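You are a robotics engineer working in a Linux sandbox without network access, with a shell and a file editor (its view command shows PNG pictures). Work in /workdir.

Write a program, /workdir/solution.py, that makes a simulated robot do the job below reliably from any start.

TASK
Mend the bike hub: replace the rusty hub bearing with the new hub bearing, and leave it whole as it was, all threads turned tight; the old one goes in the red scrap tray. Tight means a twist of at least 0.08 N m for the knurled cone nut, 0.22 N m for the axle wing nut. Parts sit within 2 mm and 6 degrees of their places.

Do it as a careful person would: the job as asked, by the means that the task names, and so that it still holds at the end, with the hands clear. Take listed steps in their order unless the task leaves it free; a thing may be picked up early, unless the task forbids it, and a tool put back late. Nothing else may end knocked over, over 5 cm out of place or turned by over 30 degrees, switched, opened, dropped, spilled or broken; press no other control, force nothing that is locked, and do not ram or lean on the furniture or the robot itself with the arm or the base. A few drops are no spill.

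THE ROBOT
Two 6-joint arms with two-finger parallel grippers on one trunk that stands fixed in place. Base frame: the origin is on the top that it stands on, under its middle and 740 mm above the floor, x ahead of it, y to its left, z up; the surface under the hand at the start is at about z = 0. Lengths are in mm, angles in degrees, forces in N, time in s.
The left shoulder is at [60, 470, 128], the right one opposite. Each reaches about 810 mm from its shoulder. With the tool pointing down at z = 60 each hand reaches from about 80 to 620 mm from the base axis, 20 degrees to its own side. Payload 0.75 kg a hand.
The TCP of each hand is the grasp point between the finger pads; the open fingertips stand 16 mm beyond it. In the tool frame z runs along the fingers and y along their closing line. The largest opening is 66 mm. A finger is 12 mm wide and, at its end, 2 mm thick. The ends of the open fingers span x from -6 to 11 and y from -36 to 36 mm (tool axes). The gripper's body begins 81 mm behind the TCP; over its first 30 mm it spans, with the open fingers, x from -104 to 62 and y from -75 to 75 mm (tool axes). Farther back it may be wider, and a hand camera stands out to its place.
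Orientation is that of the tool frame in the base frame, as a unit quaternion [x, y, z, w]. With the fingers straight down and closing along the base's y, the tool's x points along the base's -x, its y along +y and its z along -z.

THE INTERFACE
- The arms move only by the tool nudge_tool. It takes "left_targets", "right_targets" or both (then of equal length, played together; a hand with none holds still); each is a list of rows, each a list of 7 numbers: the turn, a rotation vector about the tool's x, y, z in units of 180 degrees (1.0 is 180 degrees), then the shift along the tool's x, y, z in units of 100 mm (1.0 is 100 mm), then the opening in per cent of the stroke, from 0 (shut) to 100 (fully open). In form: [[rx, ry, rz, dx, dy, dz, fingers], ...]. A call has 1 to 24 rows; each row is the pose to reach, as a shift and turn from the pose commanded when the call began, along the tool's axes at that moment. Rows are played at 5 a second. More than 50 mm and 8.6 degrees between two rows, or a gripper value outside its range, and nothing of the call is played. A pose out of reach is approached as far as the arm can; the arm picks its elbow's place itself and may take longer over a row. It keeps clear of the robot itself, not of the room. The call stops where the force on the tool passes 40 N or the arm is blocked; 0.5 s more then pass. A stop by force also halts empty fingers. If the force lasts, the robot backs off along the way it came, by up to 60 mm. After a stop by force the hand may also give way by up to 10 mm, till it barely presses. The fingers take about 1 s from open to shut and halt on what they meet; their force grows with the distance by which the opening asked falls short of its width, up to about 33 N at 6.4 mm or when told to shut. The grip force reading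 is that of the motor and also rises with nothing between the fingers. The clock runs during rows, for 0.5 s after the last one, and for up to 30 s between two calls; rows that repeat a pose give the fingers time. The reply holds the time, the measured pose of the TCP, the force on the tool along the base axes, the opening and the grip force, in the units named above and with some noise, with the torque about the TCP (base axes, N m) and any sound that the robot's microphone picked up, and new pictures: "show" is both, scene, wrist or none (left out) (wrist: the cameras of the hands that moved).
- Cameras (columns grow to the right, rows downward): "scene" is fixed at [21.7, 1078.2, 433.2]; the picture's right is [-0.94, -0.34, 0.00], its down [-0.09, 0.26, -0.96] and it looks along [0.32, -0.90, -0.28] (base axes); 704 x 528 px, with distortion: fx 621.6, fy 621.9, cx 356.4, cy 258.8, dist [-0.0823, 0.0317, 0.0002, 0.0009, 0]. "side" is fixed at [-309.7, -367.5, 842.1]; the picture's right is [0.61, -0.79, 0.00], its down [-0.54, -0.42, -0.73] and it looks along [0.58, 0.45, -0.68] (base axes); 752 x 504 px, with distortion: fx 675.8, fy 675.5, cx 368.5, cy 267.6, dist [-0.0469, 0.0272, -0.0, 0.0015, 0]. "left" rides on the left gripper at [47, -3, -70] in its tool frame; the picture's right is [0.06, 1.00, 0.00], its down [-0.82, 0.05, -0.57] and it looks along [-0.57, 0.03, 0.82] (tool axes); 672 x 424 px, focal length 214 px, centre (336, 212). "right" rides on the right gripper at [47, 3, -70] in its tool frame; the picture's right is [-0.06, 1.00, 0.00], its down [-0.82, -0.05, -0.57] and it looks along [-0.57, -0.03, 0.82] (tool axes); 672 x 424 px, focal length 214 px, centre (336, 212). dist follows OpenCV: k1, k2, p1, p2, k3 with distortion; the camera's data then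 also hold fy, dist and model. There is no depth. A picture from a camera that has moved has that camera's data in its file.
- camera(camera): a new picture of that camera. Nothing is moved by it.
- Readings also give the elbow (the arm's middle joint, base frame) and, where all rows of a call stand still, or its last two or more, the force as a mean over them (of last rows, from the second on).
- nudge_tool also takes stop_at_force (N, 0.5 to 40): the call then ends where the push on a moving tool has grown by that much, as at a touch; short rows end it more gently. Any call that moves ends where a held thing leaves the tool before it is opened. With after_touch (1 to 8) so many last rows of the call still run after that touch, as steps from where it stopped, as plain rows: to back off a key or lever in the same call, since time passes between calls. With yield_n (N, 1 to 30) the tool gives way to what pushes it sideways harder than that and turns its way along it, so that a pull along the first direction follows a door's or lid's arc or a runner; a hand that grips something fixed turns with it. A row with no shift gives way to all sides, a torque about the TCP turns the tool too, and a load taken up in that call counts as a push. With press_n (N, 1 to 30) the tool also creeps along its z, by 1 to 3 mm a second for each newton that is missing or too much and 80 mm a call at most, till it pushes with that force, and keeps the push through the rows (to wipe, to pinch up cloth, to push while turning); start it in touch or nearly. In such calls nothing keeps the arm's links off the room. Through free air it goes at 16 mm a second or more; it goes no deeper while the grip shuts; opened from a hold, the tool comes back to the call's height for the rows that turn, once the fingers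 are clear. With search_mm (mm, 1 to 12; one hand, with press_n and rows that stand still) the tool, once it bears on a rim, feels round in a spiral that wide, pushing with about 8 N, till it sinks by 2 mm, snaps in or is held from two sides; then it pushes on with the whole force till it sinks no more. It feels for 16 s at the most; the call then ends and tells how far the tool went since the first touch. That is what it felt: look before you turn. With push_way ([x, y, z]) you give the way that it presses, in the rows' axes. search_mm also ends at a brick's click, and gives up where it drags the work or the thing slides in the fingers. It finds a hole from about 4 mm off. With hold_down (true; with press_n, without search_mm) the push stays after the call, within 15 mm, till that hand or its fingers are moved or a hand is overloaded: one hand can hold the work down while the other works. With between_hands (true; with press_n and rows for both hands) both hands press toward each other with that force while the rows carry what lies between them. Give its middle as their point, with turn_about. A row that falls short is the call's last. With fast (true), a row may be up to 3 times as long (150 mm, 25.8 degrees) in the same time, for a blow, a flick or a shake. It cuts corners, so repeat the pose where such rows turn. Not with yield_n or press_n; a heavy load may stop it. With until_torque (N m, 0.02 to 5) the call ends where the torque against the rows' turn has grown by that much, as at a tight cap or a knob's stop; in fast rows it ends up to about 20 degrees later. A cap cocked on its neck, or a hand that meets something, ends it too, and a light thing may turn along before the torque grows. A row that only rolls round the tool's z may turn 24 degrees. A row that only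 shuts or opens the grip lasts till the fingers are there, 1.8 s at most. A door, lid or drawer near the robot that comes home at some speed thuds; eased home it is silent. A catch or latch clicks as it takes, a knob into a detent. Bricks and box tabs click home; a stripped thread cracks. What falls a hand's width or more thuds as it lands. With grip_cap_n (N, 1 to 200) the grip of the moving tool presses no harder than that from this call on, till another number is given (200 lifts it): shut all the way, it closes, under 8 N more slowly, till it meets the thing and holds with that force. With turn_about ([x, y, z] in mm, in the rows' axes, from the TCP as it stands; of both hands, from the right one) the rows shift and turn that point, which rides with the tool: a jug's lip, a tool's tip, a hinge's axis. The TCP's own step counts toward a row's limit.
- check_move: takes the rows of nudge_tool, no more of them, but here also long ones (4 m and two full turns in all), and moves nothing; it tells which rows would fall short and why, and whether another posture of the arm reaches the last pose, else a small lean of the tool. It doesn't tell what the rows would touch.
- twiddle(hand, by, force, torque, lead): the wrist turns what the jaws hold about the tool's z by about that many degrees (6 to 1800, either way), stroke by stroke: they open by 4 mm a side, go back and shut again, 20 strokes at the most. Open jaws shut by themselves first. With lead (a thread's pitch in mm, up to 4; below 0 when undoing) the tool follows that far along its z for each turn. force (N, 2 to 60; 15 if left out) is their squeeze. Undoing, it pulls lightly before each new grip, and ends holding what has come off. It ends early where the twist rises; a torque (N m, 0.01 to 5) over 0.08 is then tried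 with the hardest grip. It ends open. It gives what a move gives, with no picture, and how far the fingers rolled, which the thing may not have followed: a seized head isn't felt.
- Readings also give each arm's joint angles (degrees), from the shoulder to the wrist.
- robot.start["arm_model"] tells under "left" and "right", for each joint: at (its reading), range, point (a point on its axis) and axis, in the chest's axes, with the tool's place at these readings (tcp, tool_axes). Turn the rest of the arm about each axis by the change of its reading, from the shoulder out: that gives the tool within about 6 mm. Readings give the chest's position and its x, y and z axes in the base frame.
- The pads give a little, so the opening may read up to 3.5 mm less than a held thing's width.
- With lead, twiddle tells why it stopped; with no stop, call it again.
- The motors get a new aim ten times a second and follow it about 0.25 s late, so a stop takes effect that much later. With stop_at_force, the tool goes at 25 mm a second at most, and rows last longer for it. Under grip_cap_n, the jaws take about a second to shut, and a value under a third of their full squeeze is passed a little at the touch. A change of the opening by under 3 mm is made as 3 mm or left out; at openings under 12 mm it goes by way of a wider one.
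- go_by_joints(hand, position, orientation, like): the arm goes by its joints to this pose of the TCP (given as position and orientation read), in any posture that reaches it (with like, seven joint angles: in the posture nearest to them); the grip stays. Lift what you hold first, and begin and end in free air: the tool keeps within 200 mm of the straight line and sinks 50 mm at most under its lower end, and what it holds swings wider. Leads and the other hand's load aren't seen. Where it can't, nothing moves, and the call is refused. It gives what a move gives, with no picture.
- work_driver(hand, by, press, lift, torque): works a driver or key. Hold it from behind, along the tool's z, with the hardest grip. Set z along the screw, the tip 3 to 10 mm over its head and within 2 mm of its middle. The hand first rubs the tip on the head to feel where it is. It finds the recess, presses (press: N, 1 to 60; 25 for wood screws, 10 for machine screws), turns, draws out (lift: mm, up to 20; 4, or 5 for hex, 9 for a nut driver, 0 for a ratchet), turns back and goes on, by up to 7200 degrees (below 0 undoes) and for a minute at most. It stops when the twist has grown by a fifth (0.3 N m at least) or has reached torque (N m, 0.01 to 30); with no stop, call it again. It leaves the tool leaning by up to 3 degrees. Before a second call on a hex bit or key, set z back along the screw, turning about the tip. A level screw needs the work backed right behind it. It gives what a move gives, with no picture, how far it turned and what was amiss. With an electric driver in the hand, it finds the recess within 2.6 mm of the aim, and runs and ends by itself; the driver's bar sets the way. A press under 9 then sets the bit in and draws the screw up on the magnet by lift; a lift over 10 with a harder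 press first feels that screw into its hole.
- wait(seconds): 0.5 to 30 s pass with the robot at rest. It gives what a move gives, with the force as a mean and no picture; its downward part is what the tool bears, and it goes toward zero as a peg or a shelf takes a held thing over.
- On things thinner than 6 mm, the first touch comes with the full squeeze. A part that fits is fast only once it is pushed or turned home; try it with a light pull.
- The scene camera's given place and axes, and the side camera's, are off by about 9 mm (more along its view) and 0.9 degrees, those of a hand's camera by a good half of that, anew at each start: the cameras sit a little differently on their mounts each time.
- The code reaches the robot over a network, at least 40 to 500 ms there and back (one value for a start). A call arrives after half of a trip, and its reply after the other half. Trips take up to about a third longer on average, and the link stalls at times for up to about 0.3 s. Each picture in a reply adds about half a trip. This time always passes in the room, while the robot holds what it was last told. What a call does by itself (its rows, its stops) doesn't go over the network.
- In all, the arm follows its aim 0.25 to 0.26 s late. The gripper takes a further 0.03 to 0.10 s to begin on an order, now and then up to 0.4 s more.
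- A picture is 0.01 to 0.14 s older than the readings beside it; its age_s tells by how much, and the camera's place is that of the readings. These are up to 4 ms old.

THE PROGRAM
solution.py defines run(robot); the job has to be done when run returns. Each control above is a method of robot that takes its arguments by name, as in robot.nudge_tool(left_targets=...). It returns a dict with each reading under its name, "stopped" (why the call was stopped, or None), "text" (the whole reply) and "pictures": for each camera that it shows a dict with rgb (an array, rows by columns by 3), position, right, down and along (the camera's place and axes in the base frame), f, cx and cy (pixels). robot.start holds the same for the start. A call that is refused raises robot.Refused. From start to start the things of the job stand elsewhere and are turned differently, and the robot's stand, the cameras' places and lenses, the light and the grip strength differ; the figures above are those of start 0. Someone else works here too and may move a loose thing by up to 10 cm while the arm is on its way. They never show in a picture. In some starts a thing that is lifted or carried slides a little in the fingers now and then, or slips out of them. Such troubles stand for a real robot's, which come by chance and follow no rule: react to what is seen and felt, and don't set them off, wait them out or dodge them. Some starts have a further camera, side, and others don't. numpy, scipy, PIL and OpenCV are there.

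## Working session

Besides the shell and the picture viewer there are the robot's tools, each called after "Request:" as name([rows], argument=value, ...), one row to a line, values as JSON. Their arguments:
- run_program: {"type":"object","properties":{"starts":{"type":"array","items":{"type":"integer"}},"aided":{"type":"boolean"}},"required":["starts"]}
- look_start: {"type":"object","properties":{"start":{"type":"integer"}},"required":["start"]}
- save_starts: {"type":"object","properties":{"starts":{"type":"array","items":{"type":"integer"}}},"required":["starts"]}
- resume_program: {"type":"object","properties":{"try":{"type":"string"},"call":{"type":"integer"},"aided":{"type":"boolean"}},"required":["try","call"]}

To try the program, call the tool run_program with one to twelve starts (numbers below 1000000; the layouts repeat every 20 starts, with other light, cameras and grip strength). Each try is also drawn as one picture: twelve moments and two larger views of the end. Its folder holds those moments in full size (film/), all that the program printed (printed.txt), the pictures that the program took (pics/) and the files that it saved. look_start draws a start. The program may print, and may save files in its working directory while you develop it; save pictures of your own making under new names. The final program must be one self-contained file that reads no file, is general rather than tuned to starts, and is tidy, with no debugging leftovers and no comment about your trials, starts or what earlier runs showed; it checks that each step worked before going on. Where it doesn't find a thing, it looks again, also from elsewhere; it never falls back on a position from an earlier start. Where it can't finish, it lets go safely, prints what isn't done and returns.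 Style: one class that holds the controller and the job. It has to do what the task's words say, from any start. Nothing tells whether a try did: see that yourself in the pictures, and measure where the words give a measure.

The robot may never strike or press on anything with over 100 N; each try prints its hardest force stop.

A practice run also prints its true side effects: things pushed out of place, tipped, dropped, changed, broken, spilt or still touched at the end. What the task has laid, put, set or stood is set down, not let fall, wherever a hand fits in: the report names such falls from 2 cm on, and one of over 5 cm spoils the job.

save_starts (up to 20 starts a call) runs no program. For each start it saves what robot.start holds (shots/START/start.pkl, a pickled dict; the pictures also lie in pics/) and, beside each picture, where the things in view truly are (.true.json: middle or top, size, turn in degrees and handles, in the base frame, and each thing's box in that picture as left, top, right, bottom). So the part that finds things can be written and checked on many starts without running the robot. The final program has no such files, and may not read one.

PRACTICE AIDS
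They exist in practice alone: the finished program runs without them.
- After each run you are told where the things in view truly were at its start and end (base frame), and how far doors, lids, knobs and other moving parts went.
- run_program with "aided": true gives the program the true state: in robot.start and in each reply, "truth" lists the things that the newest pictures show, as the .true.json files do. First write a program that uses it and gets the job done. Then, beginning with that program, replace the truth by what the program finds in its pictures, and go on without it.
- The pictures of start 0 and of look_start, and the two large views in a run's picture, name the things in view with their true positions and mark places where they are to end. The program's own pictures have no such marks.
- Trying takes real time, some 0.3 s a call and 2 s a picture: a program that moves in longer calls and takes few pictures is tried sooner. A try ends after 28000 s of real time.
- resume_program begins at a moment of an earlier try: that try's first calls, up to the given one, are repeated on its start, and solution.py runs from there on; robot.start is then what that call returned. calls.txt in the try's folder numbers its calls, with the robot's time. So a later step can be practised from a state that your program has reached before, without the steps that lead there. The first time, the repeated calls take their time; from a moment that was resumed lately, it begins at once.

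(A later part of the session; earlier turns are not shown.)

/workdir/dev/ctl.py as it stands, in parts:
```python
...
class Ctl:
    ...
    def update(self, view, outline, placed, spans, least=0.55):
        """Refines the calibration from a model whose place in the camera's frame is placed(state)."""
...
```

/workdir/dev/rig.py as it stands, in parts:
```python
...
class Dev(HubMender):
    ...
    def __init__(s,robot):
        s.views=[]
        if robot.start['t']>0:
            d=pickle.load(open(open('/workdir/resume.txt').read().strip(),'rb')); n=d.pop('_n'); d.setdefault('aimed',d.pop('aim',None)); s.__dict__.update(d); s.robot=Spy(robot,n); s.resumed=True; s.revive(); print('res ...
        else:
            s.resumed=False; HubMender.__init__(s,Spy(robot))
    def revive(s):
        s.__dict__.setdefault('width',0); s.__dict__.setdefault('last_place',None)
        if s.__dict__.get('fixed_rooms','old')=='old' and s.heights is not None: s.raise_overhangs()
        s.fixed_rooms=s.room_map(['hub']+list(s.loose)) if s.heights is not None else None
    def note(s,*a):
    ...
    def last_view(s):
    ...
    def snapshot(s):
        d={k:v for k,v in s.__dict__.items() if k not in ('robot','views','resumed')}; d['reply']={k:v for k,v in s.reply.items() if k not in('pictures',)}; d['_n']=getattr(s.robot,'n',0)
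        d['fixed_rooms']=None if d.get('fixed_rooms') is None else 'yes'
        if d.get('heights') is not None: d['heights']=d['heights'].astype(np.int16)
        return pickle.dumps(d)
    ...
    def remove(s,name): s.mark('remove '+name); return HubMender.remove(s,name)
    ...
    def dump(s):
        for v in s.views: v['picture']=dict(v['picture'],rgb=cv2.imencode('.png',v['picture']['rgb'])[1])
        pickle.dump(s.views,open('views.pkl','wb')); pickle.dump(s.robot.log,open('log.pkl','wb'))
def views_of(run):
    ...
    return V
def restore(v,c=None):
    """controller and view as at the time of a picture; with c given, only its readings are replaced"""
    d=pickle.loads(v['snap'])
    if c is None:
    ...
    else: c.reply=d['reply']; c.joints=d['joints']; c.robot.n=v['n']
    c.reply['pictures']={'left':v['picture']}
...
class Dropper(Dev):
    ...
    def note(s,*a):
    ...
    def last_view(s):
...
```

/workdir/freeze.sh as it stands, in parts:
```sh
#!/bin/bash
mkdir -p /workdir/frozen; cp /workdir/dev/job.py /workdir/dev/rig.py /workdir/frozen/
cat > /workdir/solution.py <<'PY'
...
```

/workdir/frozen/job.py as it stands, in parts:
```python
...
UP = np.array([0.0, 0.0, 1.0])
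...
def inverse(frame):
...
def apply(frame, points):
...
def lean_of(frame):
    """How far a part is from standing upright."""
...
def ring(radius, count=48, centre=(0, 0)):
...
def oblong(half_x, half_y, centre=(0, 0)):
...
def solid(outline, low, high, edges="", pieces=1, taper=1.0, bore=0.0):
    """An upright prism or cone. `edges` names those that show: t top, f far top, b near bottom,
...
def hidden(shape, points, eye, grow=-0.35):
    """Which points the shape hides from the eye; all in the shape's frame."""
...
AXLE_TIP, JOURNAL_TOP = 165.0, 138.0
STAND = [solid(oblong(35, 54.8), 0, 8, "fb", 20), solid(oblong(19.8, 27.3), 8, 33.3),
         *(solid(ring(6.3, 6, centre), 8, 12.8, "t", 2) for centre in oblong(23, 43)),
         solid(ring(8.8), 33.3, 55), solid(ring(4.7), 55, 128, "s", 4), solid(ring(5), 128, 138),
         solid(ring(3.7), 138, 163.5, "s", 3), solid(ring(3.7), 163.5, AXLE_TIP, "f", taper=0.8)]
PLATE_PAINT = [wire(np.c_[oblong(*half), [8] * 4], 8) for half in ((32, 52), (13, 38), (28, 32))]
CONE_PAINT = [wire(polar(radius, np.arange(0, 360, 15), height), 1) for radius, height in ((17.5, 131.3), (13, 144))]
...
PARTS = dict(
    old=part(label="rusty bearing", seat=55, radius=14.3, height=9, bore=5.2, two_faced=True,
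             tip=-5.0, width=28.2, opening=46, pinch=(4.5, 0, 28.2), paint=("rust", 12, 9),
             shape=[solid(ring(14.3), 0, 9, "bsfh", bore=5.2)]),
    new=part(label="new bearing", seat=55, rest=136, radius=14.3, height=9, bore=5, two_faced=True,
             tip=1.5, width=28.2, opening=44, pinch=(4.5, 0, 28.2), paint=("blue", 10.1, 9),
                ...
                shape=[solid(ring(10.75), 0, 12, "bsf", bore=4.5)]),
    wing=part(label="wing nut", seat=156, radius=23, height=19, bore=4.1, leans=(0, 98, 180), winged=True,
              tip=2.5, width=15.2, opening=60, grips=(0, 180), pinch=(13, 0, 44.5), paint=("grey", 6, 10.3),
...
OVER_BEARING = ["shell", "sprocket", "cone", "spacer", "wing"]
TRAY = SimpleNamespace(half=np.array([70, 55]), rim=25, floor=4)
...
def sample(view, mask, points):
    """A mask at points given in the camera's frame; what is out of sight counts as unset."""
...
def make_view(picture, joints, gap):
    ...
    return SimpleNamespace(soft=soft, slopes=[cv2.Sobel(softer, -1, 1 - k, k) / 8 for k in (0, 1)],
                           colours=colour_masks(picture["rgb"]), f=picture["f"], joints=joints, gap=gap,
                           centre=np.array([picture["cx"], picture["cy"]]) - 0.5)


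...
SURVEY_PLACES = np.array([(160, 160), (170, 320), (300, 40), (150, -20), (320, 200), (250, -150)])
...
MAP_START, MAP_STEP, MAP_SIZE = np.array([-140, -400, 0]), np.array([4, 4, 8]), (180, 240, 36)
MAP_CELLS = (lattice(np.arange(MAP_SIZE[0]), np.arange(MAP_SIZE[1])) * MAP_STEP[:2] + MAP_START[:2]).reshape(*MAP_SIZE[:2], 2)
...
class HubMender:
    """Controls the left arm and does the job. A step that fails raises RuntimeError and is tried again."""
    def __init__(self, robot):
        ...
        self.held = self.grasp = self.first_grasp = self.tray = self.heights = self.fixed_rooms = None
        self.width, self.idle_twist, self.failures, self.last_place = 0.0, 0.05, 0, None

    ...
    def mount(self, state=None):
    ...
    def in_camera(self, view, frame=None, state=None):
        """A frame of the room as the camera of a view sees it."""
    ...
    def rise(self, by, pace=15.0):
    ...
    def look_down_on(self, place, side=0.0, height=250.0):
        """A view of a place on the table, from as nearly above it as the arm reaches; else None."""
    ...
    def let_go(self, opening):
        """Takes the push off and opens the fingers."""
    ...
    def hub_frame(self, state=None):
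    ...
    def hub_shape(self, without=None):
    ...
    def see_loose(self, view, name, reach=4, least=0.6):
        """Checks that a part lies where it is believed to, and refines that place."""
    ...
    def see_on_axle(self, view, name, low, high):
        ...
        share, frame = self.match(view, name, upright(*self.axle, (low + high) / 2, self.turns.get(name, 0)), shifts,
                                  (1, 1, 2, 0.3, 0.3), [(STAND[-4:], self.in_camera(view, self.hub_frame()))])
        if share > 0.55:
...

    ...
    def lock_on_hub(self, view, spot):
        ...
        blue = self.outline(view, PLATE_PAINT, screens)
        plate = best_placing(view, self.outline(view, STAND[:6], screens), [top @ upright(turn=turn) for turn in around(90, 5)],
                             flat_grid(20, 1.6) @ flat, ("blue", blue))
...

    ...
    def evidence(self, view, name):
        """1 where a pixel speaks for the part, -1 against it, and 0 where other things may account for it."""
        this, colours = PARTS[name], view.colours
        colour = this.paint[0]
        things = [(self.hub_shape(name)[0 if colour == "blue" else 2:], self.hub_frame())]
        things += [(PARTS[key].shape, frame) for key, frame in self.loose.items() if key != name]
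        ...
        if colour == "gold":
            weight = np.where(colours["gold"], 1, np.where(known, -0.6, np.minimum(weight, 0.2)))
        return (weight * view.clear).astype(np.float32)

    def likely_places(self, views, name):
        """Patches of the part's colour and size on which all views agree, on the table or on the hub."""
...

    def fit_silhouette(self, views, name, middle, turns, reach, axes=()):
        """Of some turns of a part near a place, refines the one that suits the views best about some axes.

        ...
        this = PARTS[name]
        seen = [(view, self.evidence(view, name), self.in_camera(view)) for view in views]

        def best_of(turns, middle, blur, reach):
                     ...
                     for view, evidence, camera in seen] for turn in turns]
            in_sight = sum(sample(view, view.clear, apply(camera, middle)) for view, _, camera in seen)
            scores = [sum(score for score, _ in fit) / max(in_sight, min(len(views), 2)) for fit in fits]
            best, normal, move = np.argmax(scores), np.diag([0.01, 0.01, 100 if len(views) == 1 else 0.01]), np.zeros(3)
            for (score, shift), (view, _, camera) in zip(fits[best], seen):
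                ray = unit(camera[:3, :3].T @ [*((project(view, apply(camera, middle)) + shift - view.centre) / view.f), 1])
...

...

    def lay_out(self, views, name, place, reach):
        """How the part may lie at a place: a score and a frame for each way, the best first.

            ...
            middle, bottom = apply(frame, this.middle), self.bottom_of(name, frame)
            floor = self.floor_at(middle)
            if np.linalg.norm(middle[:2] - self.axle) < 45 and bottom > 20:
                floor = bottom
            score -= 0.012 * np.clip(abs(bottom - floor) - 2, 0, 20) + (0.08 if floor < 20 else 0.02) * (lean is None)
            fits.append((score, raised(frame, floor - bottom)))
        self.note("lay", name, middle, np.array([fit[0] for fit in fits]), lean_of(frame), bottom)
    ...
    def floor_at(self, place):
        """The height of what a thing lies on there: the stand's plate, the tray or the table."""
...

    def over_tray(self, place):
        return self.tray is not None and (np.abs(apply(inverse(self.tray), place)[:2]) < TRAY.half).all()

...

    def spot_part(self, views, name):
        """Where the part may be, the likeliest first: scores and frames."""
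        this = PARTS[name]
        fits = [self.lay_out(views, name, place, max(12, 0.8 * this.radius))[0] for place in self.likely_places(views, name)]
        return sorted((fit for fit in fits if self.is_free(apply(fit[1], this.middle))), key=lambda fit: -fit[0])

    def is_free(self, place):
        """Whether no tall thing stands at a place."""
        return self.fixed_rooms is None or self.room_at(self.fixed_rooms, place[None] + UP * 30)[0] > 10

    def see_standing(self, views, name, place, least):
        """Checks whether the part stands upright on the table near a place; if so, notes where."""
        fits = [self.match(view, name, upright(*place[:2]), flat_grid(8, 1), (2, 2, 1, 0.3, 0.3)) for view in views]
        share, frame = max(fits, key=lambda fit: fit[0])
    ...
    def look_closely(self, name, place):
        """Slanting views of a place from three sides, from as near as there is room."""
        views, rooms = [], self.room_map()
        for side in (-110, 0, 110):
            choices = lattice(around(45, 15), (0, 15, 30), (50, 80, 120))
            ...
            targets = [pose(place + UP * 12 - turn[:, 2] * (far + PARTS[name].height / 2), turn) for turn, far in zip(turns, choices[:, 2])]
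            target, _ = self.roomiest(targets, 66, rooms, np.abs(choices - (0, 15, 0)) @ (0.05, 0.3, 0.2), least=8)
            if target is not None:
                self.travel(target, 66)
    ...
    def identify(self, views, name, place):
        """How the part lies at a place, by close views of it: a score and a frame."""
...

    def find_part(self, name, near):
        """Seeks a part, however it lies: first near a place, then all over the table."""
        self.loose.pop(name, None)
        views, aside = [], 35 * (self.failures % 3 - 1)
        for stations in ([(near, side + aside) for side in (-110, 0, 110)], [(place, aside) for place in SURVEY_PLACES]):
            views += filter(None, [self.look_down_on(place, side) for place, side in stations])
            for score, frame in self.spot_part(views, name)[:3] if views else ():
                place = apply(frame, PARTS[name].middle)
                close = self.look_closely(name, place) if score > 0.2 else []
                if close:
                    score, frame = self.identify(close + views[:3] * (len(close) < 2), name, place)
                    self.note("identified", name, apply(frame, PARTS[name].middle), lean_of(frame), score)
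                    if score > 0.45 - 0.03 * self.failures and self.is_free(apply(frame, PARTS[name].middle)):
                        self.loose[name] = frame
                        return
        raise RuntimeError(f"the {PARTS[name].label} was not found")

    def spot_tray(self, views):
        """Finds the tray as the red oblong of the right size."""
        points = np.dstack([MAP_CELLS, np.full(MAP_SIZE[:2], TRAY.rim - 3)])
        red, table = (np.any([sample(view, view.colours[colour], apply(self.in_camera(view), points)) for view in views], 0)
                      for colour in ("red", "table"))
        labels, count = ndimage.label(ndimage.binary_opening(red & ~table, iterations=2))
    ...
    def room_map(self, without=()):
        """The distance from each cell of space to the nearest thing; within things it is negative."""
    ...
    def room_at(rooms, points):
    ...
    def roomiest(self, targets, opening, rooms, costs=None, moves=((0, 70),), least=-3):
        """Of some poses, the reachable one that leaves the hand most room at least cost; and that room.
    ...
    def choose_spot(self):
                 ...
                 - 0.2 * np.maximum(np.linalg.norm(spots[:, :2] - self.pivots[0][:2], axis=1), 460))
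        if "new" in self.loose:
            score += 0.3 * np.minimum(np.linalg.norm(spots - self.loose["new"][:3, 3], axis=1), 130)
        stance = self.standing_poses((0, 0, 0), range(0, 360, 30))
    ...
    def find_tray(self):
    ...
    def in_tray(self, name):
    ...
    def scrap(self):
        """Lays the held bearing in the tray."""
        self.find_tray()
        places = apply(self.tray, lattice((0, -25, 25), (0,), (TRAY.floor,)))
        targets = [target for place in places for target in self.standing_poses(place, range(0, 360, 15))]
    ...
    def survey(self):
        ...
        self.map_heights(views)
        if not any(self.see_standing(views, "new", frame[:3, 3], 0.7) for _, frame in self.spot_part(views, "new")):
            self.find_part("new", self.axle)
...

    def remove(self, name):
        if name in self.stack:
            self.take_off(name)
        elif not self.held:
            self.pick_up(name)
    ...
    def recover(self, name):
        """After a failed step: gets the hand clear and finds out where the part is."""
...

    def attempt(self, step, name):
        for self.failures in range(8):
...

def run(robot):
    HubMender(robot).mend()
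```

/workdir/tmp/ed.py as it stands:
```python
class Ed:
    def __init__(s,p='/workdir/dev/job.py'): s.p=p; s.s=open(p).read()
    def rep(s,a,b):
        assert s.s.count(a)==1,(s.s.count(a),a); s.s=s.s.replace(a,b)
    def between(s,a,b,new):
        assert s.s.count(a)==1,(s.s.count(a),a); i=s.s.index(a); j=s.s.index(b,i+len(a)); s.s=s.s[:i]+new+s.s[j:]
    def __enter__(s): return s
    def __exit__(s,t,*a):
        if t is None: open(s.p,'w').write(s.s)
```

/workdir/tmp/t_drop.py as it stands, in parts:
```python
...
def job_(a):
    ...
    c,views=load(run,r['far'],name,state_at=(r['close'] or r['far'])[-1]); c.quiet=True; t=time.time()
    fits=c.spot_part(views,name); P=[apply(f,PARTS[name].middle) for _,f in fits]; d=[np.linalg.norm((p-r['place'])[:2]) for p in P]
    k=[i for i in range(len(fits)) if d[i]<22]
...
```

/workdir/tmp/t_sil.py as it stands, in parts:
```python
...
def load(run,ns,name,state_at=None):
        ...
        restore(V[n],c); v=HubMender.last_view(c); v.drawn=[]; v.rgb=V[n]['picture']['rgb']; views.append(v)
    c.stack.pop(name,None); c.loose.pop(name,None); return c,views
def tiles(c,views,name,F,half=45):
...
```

View /workdir/tmp/a.png

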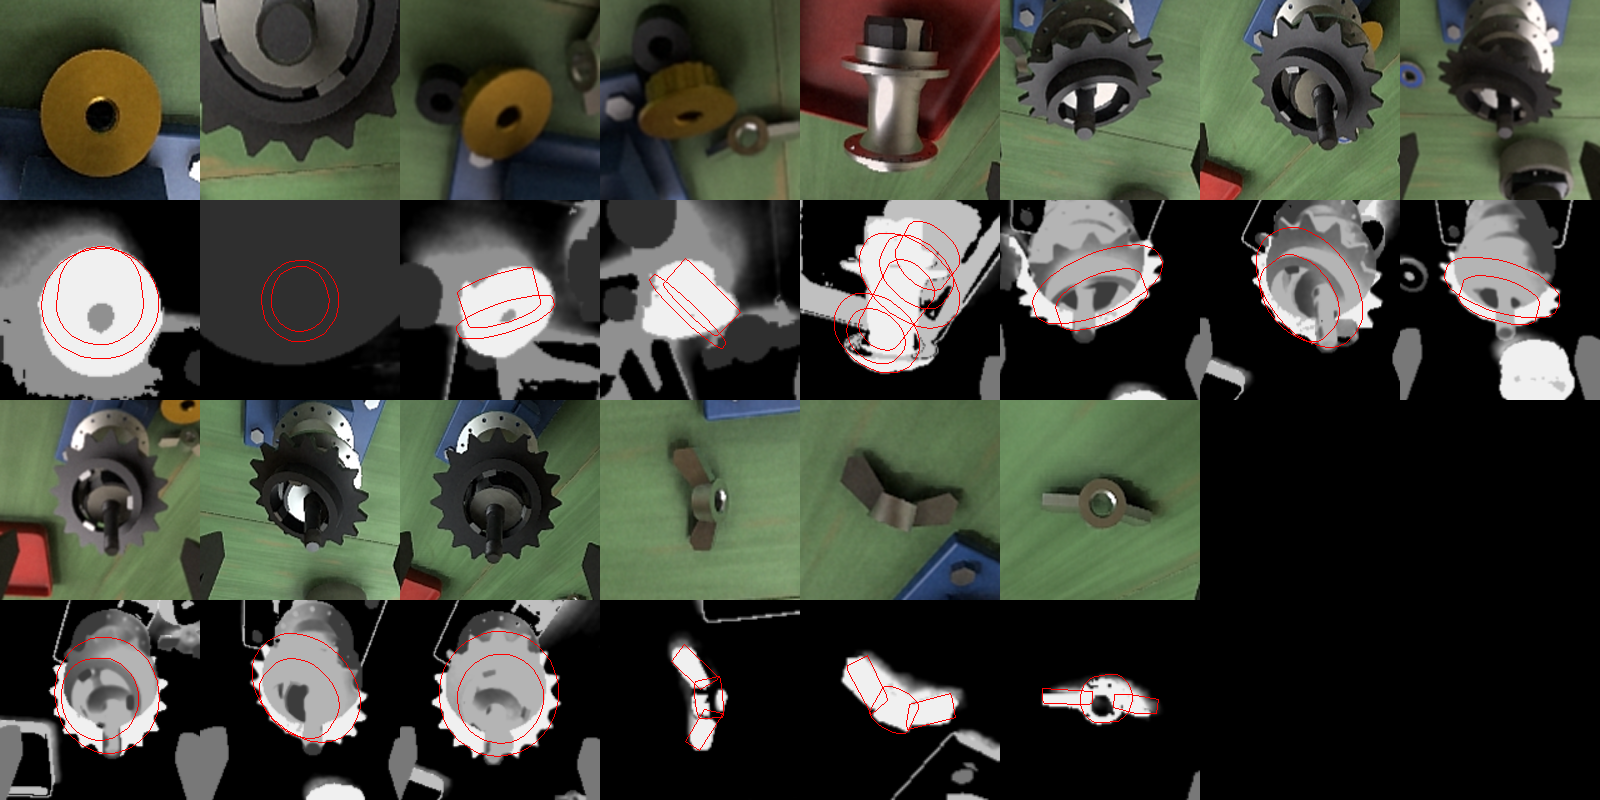

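```bash
cd /workdir; cat > tmp/e6.py <<'EOF'
import sys; sys.path.insert(0,'/workdir/tmp')
from ed import Ed
with Ed() as e:
    e.rep('leans=(0, 98, 180), winged','leans=(0, 98, 120, 180), winged')
    e.rep('''            weight = np.where(colours["gold"], 1, np.where(known, -0.6, np.minimum(weight, 0.2)))
''','''            weight = np.where(colours["gold"], 1, np.minimum(weight, -0.4))
''')
    e.between('    def likely_places(self','    def fit_silhouette','''    def patch_votes(self, views, name, points):
        """How much the views show a patch of the part's colour and size at each point."""
        votes, sizes = np.zeros(len(points)), np.geomspace(2, 32, 5)
        for view in views:
            evidence, seen = self.evidence(view, name), apply(self.in_camera(view), points)
            size = np.abs(np.log(0.6 * PARTS[name].radius * view.f / np.maximum(seen[:, 2:], 1) / sizes)).argmin(1)
            for index, blur in enumerate(sizes):
                patches = np.subtract(*(cv2.GaussianBlur(evidence, (0, 0), blur * wider) for wider in (1, 2.2)))
                votes[size == index] += sample(view, patches, seen[size == index])
        return votes / len(views)

    def likely_places(self, views, name):
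        """Places on the table or the hub at which the views agree on the part; beside fixed things, only new ones."""
        levels, on_hub = np.arange(24) * MAP_STEP[2] + 5, np.linalg.norm(MAP_CELLS - self.axle, axis=2) < 45
        possible = (ndimage.minimum_filter(self.heights, 5) < 48)[..., None] & (on_hub[..., None] | (levels < 46))
        points, votes = np.argwhere(possible) * MAP_STEP + MAP_START + UP * 5, np.zeros(possible.shape)
        found, beside = self.patch_votes(views, name, points), self.beside_fixed(points)
        if beside.any():
            found[beside] -= 1.5 * np.maximum(self.patch_votes(self.first_views, name, points[beside]), 0)
        votes[possible] = found
        peaks = np.argwhere((votes == ndimage.maximum_filter(votes, (9, 9, 5))) & (votes > 0.06))
        return peaks[np.argsort(-votes[tuple(peaks.T)])][:7] * MAP_STEP + MAP_START + UP * 5

    def beside_fixed(self, points):
        return np.zeros(len(points), bool) if self.fixed_rooms is None else self.room_at(self.fixed_rooms, points) < 22

    def in_sight(self, view, name, place):
        """Whether neither the fingers nor the hub hide a place from a view."""
        hub = inverse(self.hub_frame())
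        eye = apply(hub, inverse(self.in_camera(view))[:3, 3])
        screened = place[2] < 100 and hidden(self.hub_shape(name), apply(hub, place[None]), eye)[0]
        return sample(view, view.clear, apply(self.in_camera(view), place)) and not screened

''')
    e.rep('''        seen = [(view, self.evidence(view, name), self.in_camera(view)) for view in views]
''','''        seen = [(view, self.evidence(view, name), self.in_camera(view)) for view in views if self.in_sight(view, name, middle)]
''')
    e.rep('''            in_sight = sum(sample(view, view.clear, apply(camera, middle)) for view, _, camera in seen)
            scores = [sum(score for score, _ in fit) / max(in_sight, min(len(views), 2)) for fit in fits]
            best, normal, move = np.argmax(scores), np.diag([0.01, 0.01, 100 if len(views) == 1 else 0.01]), np.zeros(3)
''','''            scores = [sum(score for score, _ in fit) / max(len(seen), min(len(views), 1.5)) for fit in fits]
            best, normal, move = np.argmax(scores), np.diag([0.01, 0.01, 100 if len(seen) == 1 else 0.01]), np.zeros(3)
''')
    e.rep('''        """1 where a pixel speaks for the part, -1 against it, and 0 where other things may account for it."""
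''','''        """1 where a pixel speaks for the part, -1 against it, and 0 where other things may account for it."""
        if name in view.evidence:
            return view.evidence[name]
''')
    e.rep('''        return (weight * view.clear).astype(np.float32)
''','''        view.evidence[name] = (weight * view.clear).astype(np.float32)
        return view.evidence[name]
''')
    e.rep('''f=picture["f"], joints=joints, gap=gap,''','''evidence={}, f=picture["f"], joints=joints, gap=gap,''')
    e.rep('''            floor = self.floor_at(middle)
            if np.linalg.norm(middle[:2] - self.axle) < 45 and bottom > 20:
                floor = bottom
            score -= 0.012 * np.clip(abs(bottom - floor) - 2, 0, 20) + (0.08 if floor < 20 else 0.02) * (lean is None)
''','''            floor = self.floor_at(middle) if lean is not None else np.clip(bottom, 0, self.floor_at(middle))
            if np.linalg.norm(middle[:2] - self.axle) < 45 and bottom > 20:
                floor = bottom
            propped = np.linalg.norm(middle[:2] - self.axle) < 90 or self.over_tray(middle, this.radius)
            score -= 0.012 * np.clip(abs(bottom - floor) - 2, 0, 20) + (0.03 if propped else 0.08) * (lean is None)
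''')
    e.rep('''    def over_tray(self, place):
        return self.tray is not None and (np.abs(apply(inverse(self.tray), place)[:2]) < TRAY.half).all()''','''    def over_tray(self, place, margin=0.0):
        return self.tray is not None and (np.abs(apply(inverse(self.tray), place)[:2]) < TRAY.half + margin).all()''')
    e.between('    def spot_part(self, views, name):','    def see_standing','''    def spot_part(self, views, name):
        """Where the part may be, the likeliest first: scores and places."""
        this, spots = PARTS[name], []
        for place in self.likely_places(views, name):
            score, frame = self.lay_out(views, name, place, max(12, 0.8 * this.radius))[0]
            middle = apply(frame, this.middle)
            if self.beside_fixed(middle[None])[0]:
                score -= max(self.fit_silhouette(self.first_views, name, middle, [frame[:3, :3]], 4)[0], 0)
            if all(np.linalg.norm(middle - other) > 12 for _, other in spots):
                spots.append((score, middle))
        return sorted(spots, key=lambda spot: -spot[0])

''')
    e.rep('''            target, _ = self.roomiest(targets, 66, rooms, np.abs(choices - (0, 15, 0)) @ (0.05, 0.3, 0.2), least=8)
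''','''            eyes = [apply(hub, (target @ self.mount())[:3, 3]) for target in targets]
            screened = np.array([place[2] < 100 and hidden(shape, apply(hub, place[None]), eye, 12)[0] for eye in eyes])
            target, _ = self.roomiest(targets, 66, rooms, np.abs(choices - (0, 15, 0)) @ (0.05, 0.3, 0.2) + 40 * screened, least=8)
''')
    e.rep('''        views, rooms = [], self.room_map()
        for side in (-110, 0, 110):''','''        views, rooms, hub, shape = [], self.room_map(), inverse(self.hub_frame()), self.hub_shape(name)[2 + 4:]
        for side in (-110, 0, 110):''')
    e.rep('self.hub_shape(name)[2 + 4:]','self.hub_shape(name)[len(FOOT):]')
    e.rep('''STAND = [solid(oblong(35, 54.8), 0, 8, "fb", 20), solid(oblong(19.8, 27.3), 8, 33.3),
         *(solid(ring(6.3, 6, centre), 8, 12.8, "t", 2) for centre in oblong(23, 43)),
         solid(ring(8.8), 33.3, 55), solid(ring(4.7), 55, 128, "s", 4), solid(ring(5), 128, 138),
         solid(ring(3.7), 138, 163.5, "s", 3), solid(ring(3.7), 163.5, AXLE_TIP, "f", taper=0.8)]
''','''FOOT = [solid(oblong(35, 54.8), 0, 8, "fb", 20), solid(oblong(19.8, 27.3), 8, 33.3),
        *(solid(ring(6.3, 6, centre), 8, 12.8, "t", 2) for centre in oblong(23, 43))]
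AXLE = [solid(ring(4.7), 55, 128, "s", 4), solid(ring(5), 128, 138), solid(ring(3.7), 138, 163.5, "s", 3),
        solid(ring(3.7), 163.5, AXLE_TIP, "f", taper=0.8)]
STAND = FOOT + [solid(ring(8.8), 33.3, 55)] + AXLE
''')
    e.rep('STAND[-4:]','AXLE'); e.rep('STAND[:6]','FOOT')
    e.between('    def find_part(self, name, near):','    def spot_tray','''    def find_part(self, name, near):
        """Seeks a part, however it lies: first near a place, then all over the table."""
        self.loose.pop(name, None)
        views, tried, best, aside = [], [], (0, None), 35 * (self.failures % 3 - 1)
        for least, stations in ((0.32, [(near, side + aside) for side in (-110, 0, 110)]),
                                (0.2, [(place, aside) for place in SURVEY_PLACES])):
            views += filter(None, [self.look_down_on(place, side) for place, side in stations])
            for promise, place in self.spot_part(views, name)[:3] if views else ():
                if promise < 0.12 or promise < best[0] - 0.15 or any(np.linalg.norm(place - other) < 15 for other in tried):
                    continue
                tried.append(place)
                close = self.look_closely(name, place)
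                score, frame = self.identify(close + views * (len(close) < 2), name, place)
                self.note("identified", name, apply(frame, PARTS[name].middle), lean_of(frame), promise, score)
                score = min(score, promise + 0.3) + 0.15 * (frame[2, 3] > 100)
                best = max(best, (score, frame), key=lambda fit: fit[0])
            if best[0] > least:
                self.loose[name] = best[1]
                return
        raise RuntimeError(f"the {PARTS[name].label} was not found")

''')
    e.rep('''        if not any(self.see_standing(views, "new", frame[:3, 3], 0.7) for _, frame in self.spot_part(views, "new")):''','''        self.first_views, self.fixed_rooms = views, None
        if not any(self.see_standing(views, "new", place, 0.7) for _, place in self.spot_part(views, "new")):''')
    e.rep('''        self.width, self.idle_twist, self.failures, self.last_place = 0.0, 0.05, 0, None''','''        self.width, self.idle_twist, self.failures, self.last_place, self.first_views = 0.0, 0.05, 0, None, []''')
    # parking: prefer room from tall things
    e.rep('''        if "new" in self.loose:
            score += 0.3''','''        score += 0.25 * np.minimum(self.room_at(self.fixed_rooms, spots + UP * 150), 130)
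        if "new" in self.loose:
            score += 0.3''')
    # the tray is sought before the bearing is taken
    e.rep('''        """Lays the held bearing in the tray."""
        self.find_tray()
''','''        """Lays the held bearing in the tray."""
''')
    e.rep('''    def remove(self, name):
        if name in self.stack:''','''    def remove(self, name):
        if name == "old":
            self.find_tray()
        if name in self.stack:''')
    e.between('    def attempt(self, step, name):','def run(robot)','''    def check_scrap(self, name):
        """Makes sure that the rusty bearing is still in the tray, and puts it there again if not."""
        self.find_tray()
        view = self.look_down_on(self.tray[:2, 3], height=150) if name in self.loose and self.in_tray(name) else None
        if not (view and self.see_loose(view, name, 12, 0.45)):
            self.find_part(name, self.tray[:2, 3])
        if not self.in_tray(name):
            self.remove(name)

    def attempt(self, step, name):
        """Does a step; after a failure it sorts things out and tries again."""
        for self.failures in range(8):
            try:
                if self.failures and name:
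                    self.recover(name)
                return step(name) if name else step()
            except (RuntimeError, self.robot.Refused) as trouble:
                self.note("TROUBLE", name, trouble)
                if self.failures == 7:
                    raise

    def back_off(self):
        """Leaves the hand empty and clear of the work, as far as that can be done."""
        for step in (self.park if self.held and self.gripped and self.held_height > AXLE_TIP else None,
                     lambda: self.let_go(max(self.gap, 50)), lambda: self.rise(70)):
            try:
                if step:
                    step()
            except (RuntimeError, self.robot.Refused) as trouble:
                print(f"While backing off: {trouble}.")

    def mend(self):
        if not hasattr(self, "steps"):
            self.steps = [("survey", None)] + [("remove", name) for name in OVER_BEARING[::-1] + ["old"]] + [("install", name) for name in ["new"] + OVER_BEARING] + [("check_scrap", "old")]
        while self.steps:
            self.attempt(getattr(self, self.steps[0][0]), self.steps[0][1])
            self.steps.pop(0)
        self.rise(70)


''')
with Ed('/workdir/dev/rig.py') as e:
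    e.rep("if k not in ('robot','views','resumed')}","if k not in ('robot','views','resumed','first_views')}")
    e.rep("s.resumed=True; s.revive();","s.resumed=True; s.revive(); s.first_views=first_views(views_of(open('/workdir/resume.txt').read().split('/')[-2]));")
    e.rep("def restore(v,c=None):","""def first_views(V):
    out=[]
    for v in [v for v in V if pickle.loads(v['snap'])['heights'] is None and v['n']>0][-6:]:
        c=Dev.__new__(Dev); c.__dict__.update(pickle.loads(v['snap'])); c.reply['pictures']={'left':v['picture']}; w=HubMender.last_view(c); w.drawn=[]; out.append(w)
    return out
def restore(v,c=None):""")
    e.rep("s.fixed_rooms=s.room_map(['hub']+list(s.loose)) if s.heights is not None else None","s.fixed_rooms=s.room_map(['hub']+list(s.loose)) if s.heights is not None else None; s.__dict__.setdefault('failures',0)")
    e.rep("        for v in s.views: v['picture']=dict","""        if s.resumed: s.views=[v for v in views_of(open('/workdir/resume.txt').read().split('/')[-2]) if pickle.loads(v['snap'])['heights'] is None]+s.views
        for v in s.views: v['picture']=dict""")
with Ed('/workdir/tmp/t_sil.py') as e:
    e.rep("c.stack.pop(name,None); c.loose","c.first_views=first_views(list(V.values())); c.stack.pop(name,None); c.loose")
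with Ed('/workdir/tmp/t_drop.py') as e:
    e.rep("P=[apply(f,PARTS[name].middle) for _,f in fits]","P=[f for _,f in fits]")
EOF
python3 tmp/e6.py; OMP_NUM_THREADS=1 OPENBLAS_NUM_THREADS=1 python3 tmp/t_drop.py all
```

```text
start10 cone      true [299, 152, 14] t153 | far(3) rank 0 0.62 false 0.00 3s | close(3) 0.42 lean 144 err [1, 0, 1]
start15 cone      true [259, 88, 14] t151 | far(3) rank 0 0.59 false 0.14 3s | close(3) 0.50 lean 153 err [0, 0, -1]
start18 cone      true [365, 159, 8] t0 | far(3) rank 0 0.49 false 0.00 3s | close(3) 0.88 lean 0 err [-1, 2, 0]
start4  cone      true [196, 230, 8] t0 | far(3) rank 0 0.59 false 0.13 3s | close(3) 0.76 lean 0 err [1, 0, 1]
start7  cone      true [207, 149, 143] t0 | far(3) rank 0 0.54 false 0.14 3s | close(3) 0.69 lean 0 err [0, 0, 0]
start9  cone      true [254, 82, 8] t0 | far(3) rank 0 0.67 false 0.12 3s | close(3) 0.85 lean 0 err [3, 2, -1]
start4  new       true [244, 56, 5] t0 | far(3) rank 0 0.64 false 0.27 2s | close(3) 0.77 lean 0 err [0, 0, -1]
start9  new       true [100, 132, 5] t180 | far(3) rank 0 0.67 false 0.18 3s | close(3) 0.74 lean 0 err [0, -3, 0]
start4  old       true [145, 112, 5] t180 | far(3) rank 0 0.65 false 0.08 3s | close(3) 0.84 lean 0 err [-2, 0, 0]
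start4  shell     true [205, -175, 37] t123 | far(3) rank 0 0.28 false 0.10 5s | close(1) 0.38 lean 131 err [-2, 0, -3]
start9  shell     true [472, -327, 28] t90 | far(3) rank - 0.00 false 0.10 4s |
start1  spacer    true [-1, 156, 6] t180 | far(3) rank 0 0.58 false 0.21 2s | close(2) 0.76 lean 0 err [-1, -2, 1]
start10 spacer    true [43, 358, 11] t90 | far(3) rank - 0.00 false 0.42 2s | close(1) 0.46 lean 90 err [2, -1, 0]
start15 spacer    true [252, 124, 6] t0 | far(3) rank 0 0.43 false 0.28 2s | close(3) 0.75 lean 0 err [1, 1, 0]
start18 spacer    true [480, 120, 6] t0 | far(3) rank - 0.00 false 0.26 2s | close(2) 0.72 lean 0 err [-2, 3, 0]
start4  spacer    true [234, 256, 11] t90 | far(3) rank 0 0.48 false 0.32 3s | close(3) 0.54 lean 90 err [1, 0, 0]
start7  spacer    true [184, 255, 6] t0 | far(3) rank 0 0.48 false 0.26 2s | close(3) 0.66 lean 0 err [0, 0, 0]
start9  spacer    true [14, -194, 11] t90 | far(3) rank - 0.00 false 0.17 2s | close(1) 0.55 lean 90 err [8, 2, 0]
start10 sprocket  true [250, 147, 129] t26 | far(3) rank 0 0.13 false 0.07 3s | close(3) 0.16 lean 0 err [6, 5, -4]
start15 sprocket  true [202, 52, 131] t29 | far(3) rank 0 0.22 false 0.05 3s | close(3) 0.23 lean 37 err [-2, -1, -2]
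start18 sprocket  true [261, 102, 130] t23 | far(3) rank 1 0.00 false 0.18 2s | close(3) 0.00 lean 0 err [7, 2, -37]
start4  sprocket  true [-57, 290, 6] t180 | far(3) rank 0 0.36 false 0.17 3s | close(2) 0.41 lean 180 err [1, 1, 0]
start9  sprocket  true [111, 264, 6] t0 | far(3) rank 0 0.47 false 0.18 3s | close(3) 0.57 lean 0 err [-3, -5, 2]
start1  wing      true [273, 184, 10] t0 | far(3) rank 0 0.47 false 0.06 5s | close(3) 0.55 lean 0 err [0, -1, 0]
start10 wing      true [189, 209, 7] t120 | far(3) rank - 0.00 false 0.17 6s | close(3) 0.40 lean 120 err [1, 2, 0]
start12 wing      true [165, 54, 10] t0 | far(3) rank 0 0.58 false 0.26 5s | close(3) 0.60 lean 0 err [1, 0, -1]
start15 wing      true [282, 53, 7] t120 | far(3) rank 0 0.39 false 0.22 5s | close(3) 0.46 lean 120 err [1, 1, 0]
start18 wing      true [495, -56, 7] t120 | far(3) rank 0 0.28 false 0.25 4s | close(1) 0.37 lean 49 err [-10, 15, 6]
start4  wing      true [131, 174, 7] t98 | far(3) rank 0 0.58 false 0.14 5s | close(3) 0.49 lean 98 err [-1, -1, 1]
start7  wing      true [53, 59, 7] t98 | far(3) rank 0 0.41 false 0.07 6s | close(2) 0.39 lean 98 err [0, 0, 1]
start9  wing      true [190, 183, 10] t0 | far(3) rank 0 0.37 false 0.11 5s | close(3) 0.51 lean 0 err [-1, 0, 0]
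```

```bash
cd /workdir; wc -l dev/job.py dev/rig.py; cat freeze.sh; cat solution.py; ls runs | tail -20
```

```text
  1849 dev/job.py
   131 dev/rig.py
  1980 total
#!/bin/bash
mkdir -p /workdir/frozen; cp /workdir/dev/job.py /workdir/dev/rig.py /workdir/frozen/
cat > /workdir/solution.py <<'PY'
import sys; sys.path.insert(0,'/workdir/frozen')
from rig import *
def run(robot):
    c=CLS(robot)
    try:
        c.mend(); print('done')
    except Exception as e: traceback.print_exc(file=c.robot.notes); print('FAILED',c.robot.n,e)
    finally: c.dump()
PY
sed -i "s/CLS/${1:-Dev}/" /workdir/solution.py
import sys; sys.path.insert(0,'/workdir/frozen')
from rig import *
def run(robot):
    c=Collector(robot)
    try:
        c.mend(); print('done')
    except Exception as e: traceback.print_exc(file=c.robot.notes); print('FAILED',c.robot.n,e)
    finally: c.dump()
032_start6
033_start6
034_start6
035_start6
036_start6
037_start16
037_start17
037_start6
038_start0
038_start13
038_start5
039_start1
039_start10
039_start12
039_start15
039_start18
039_start4
039_start7
039_start8
039_start9
```

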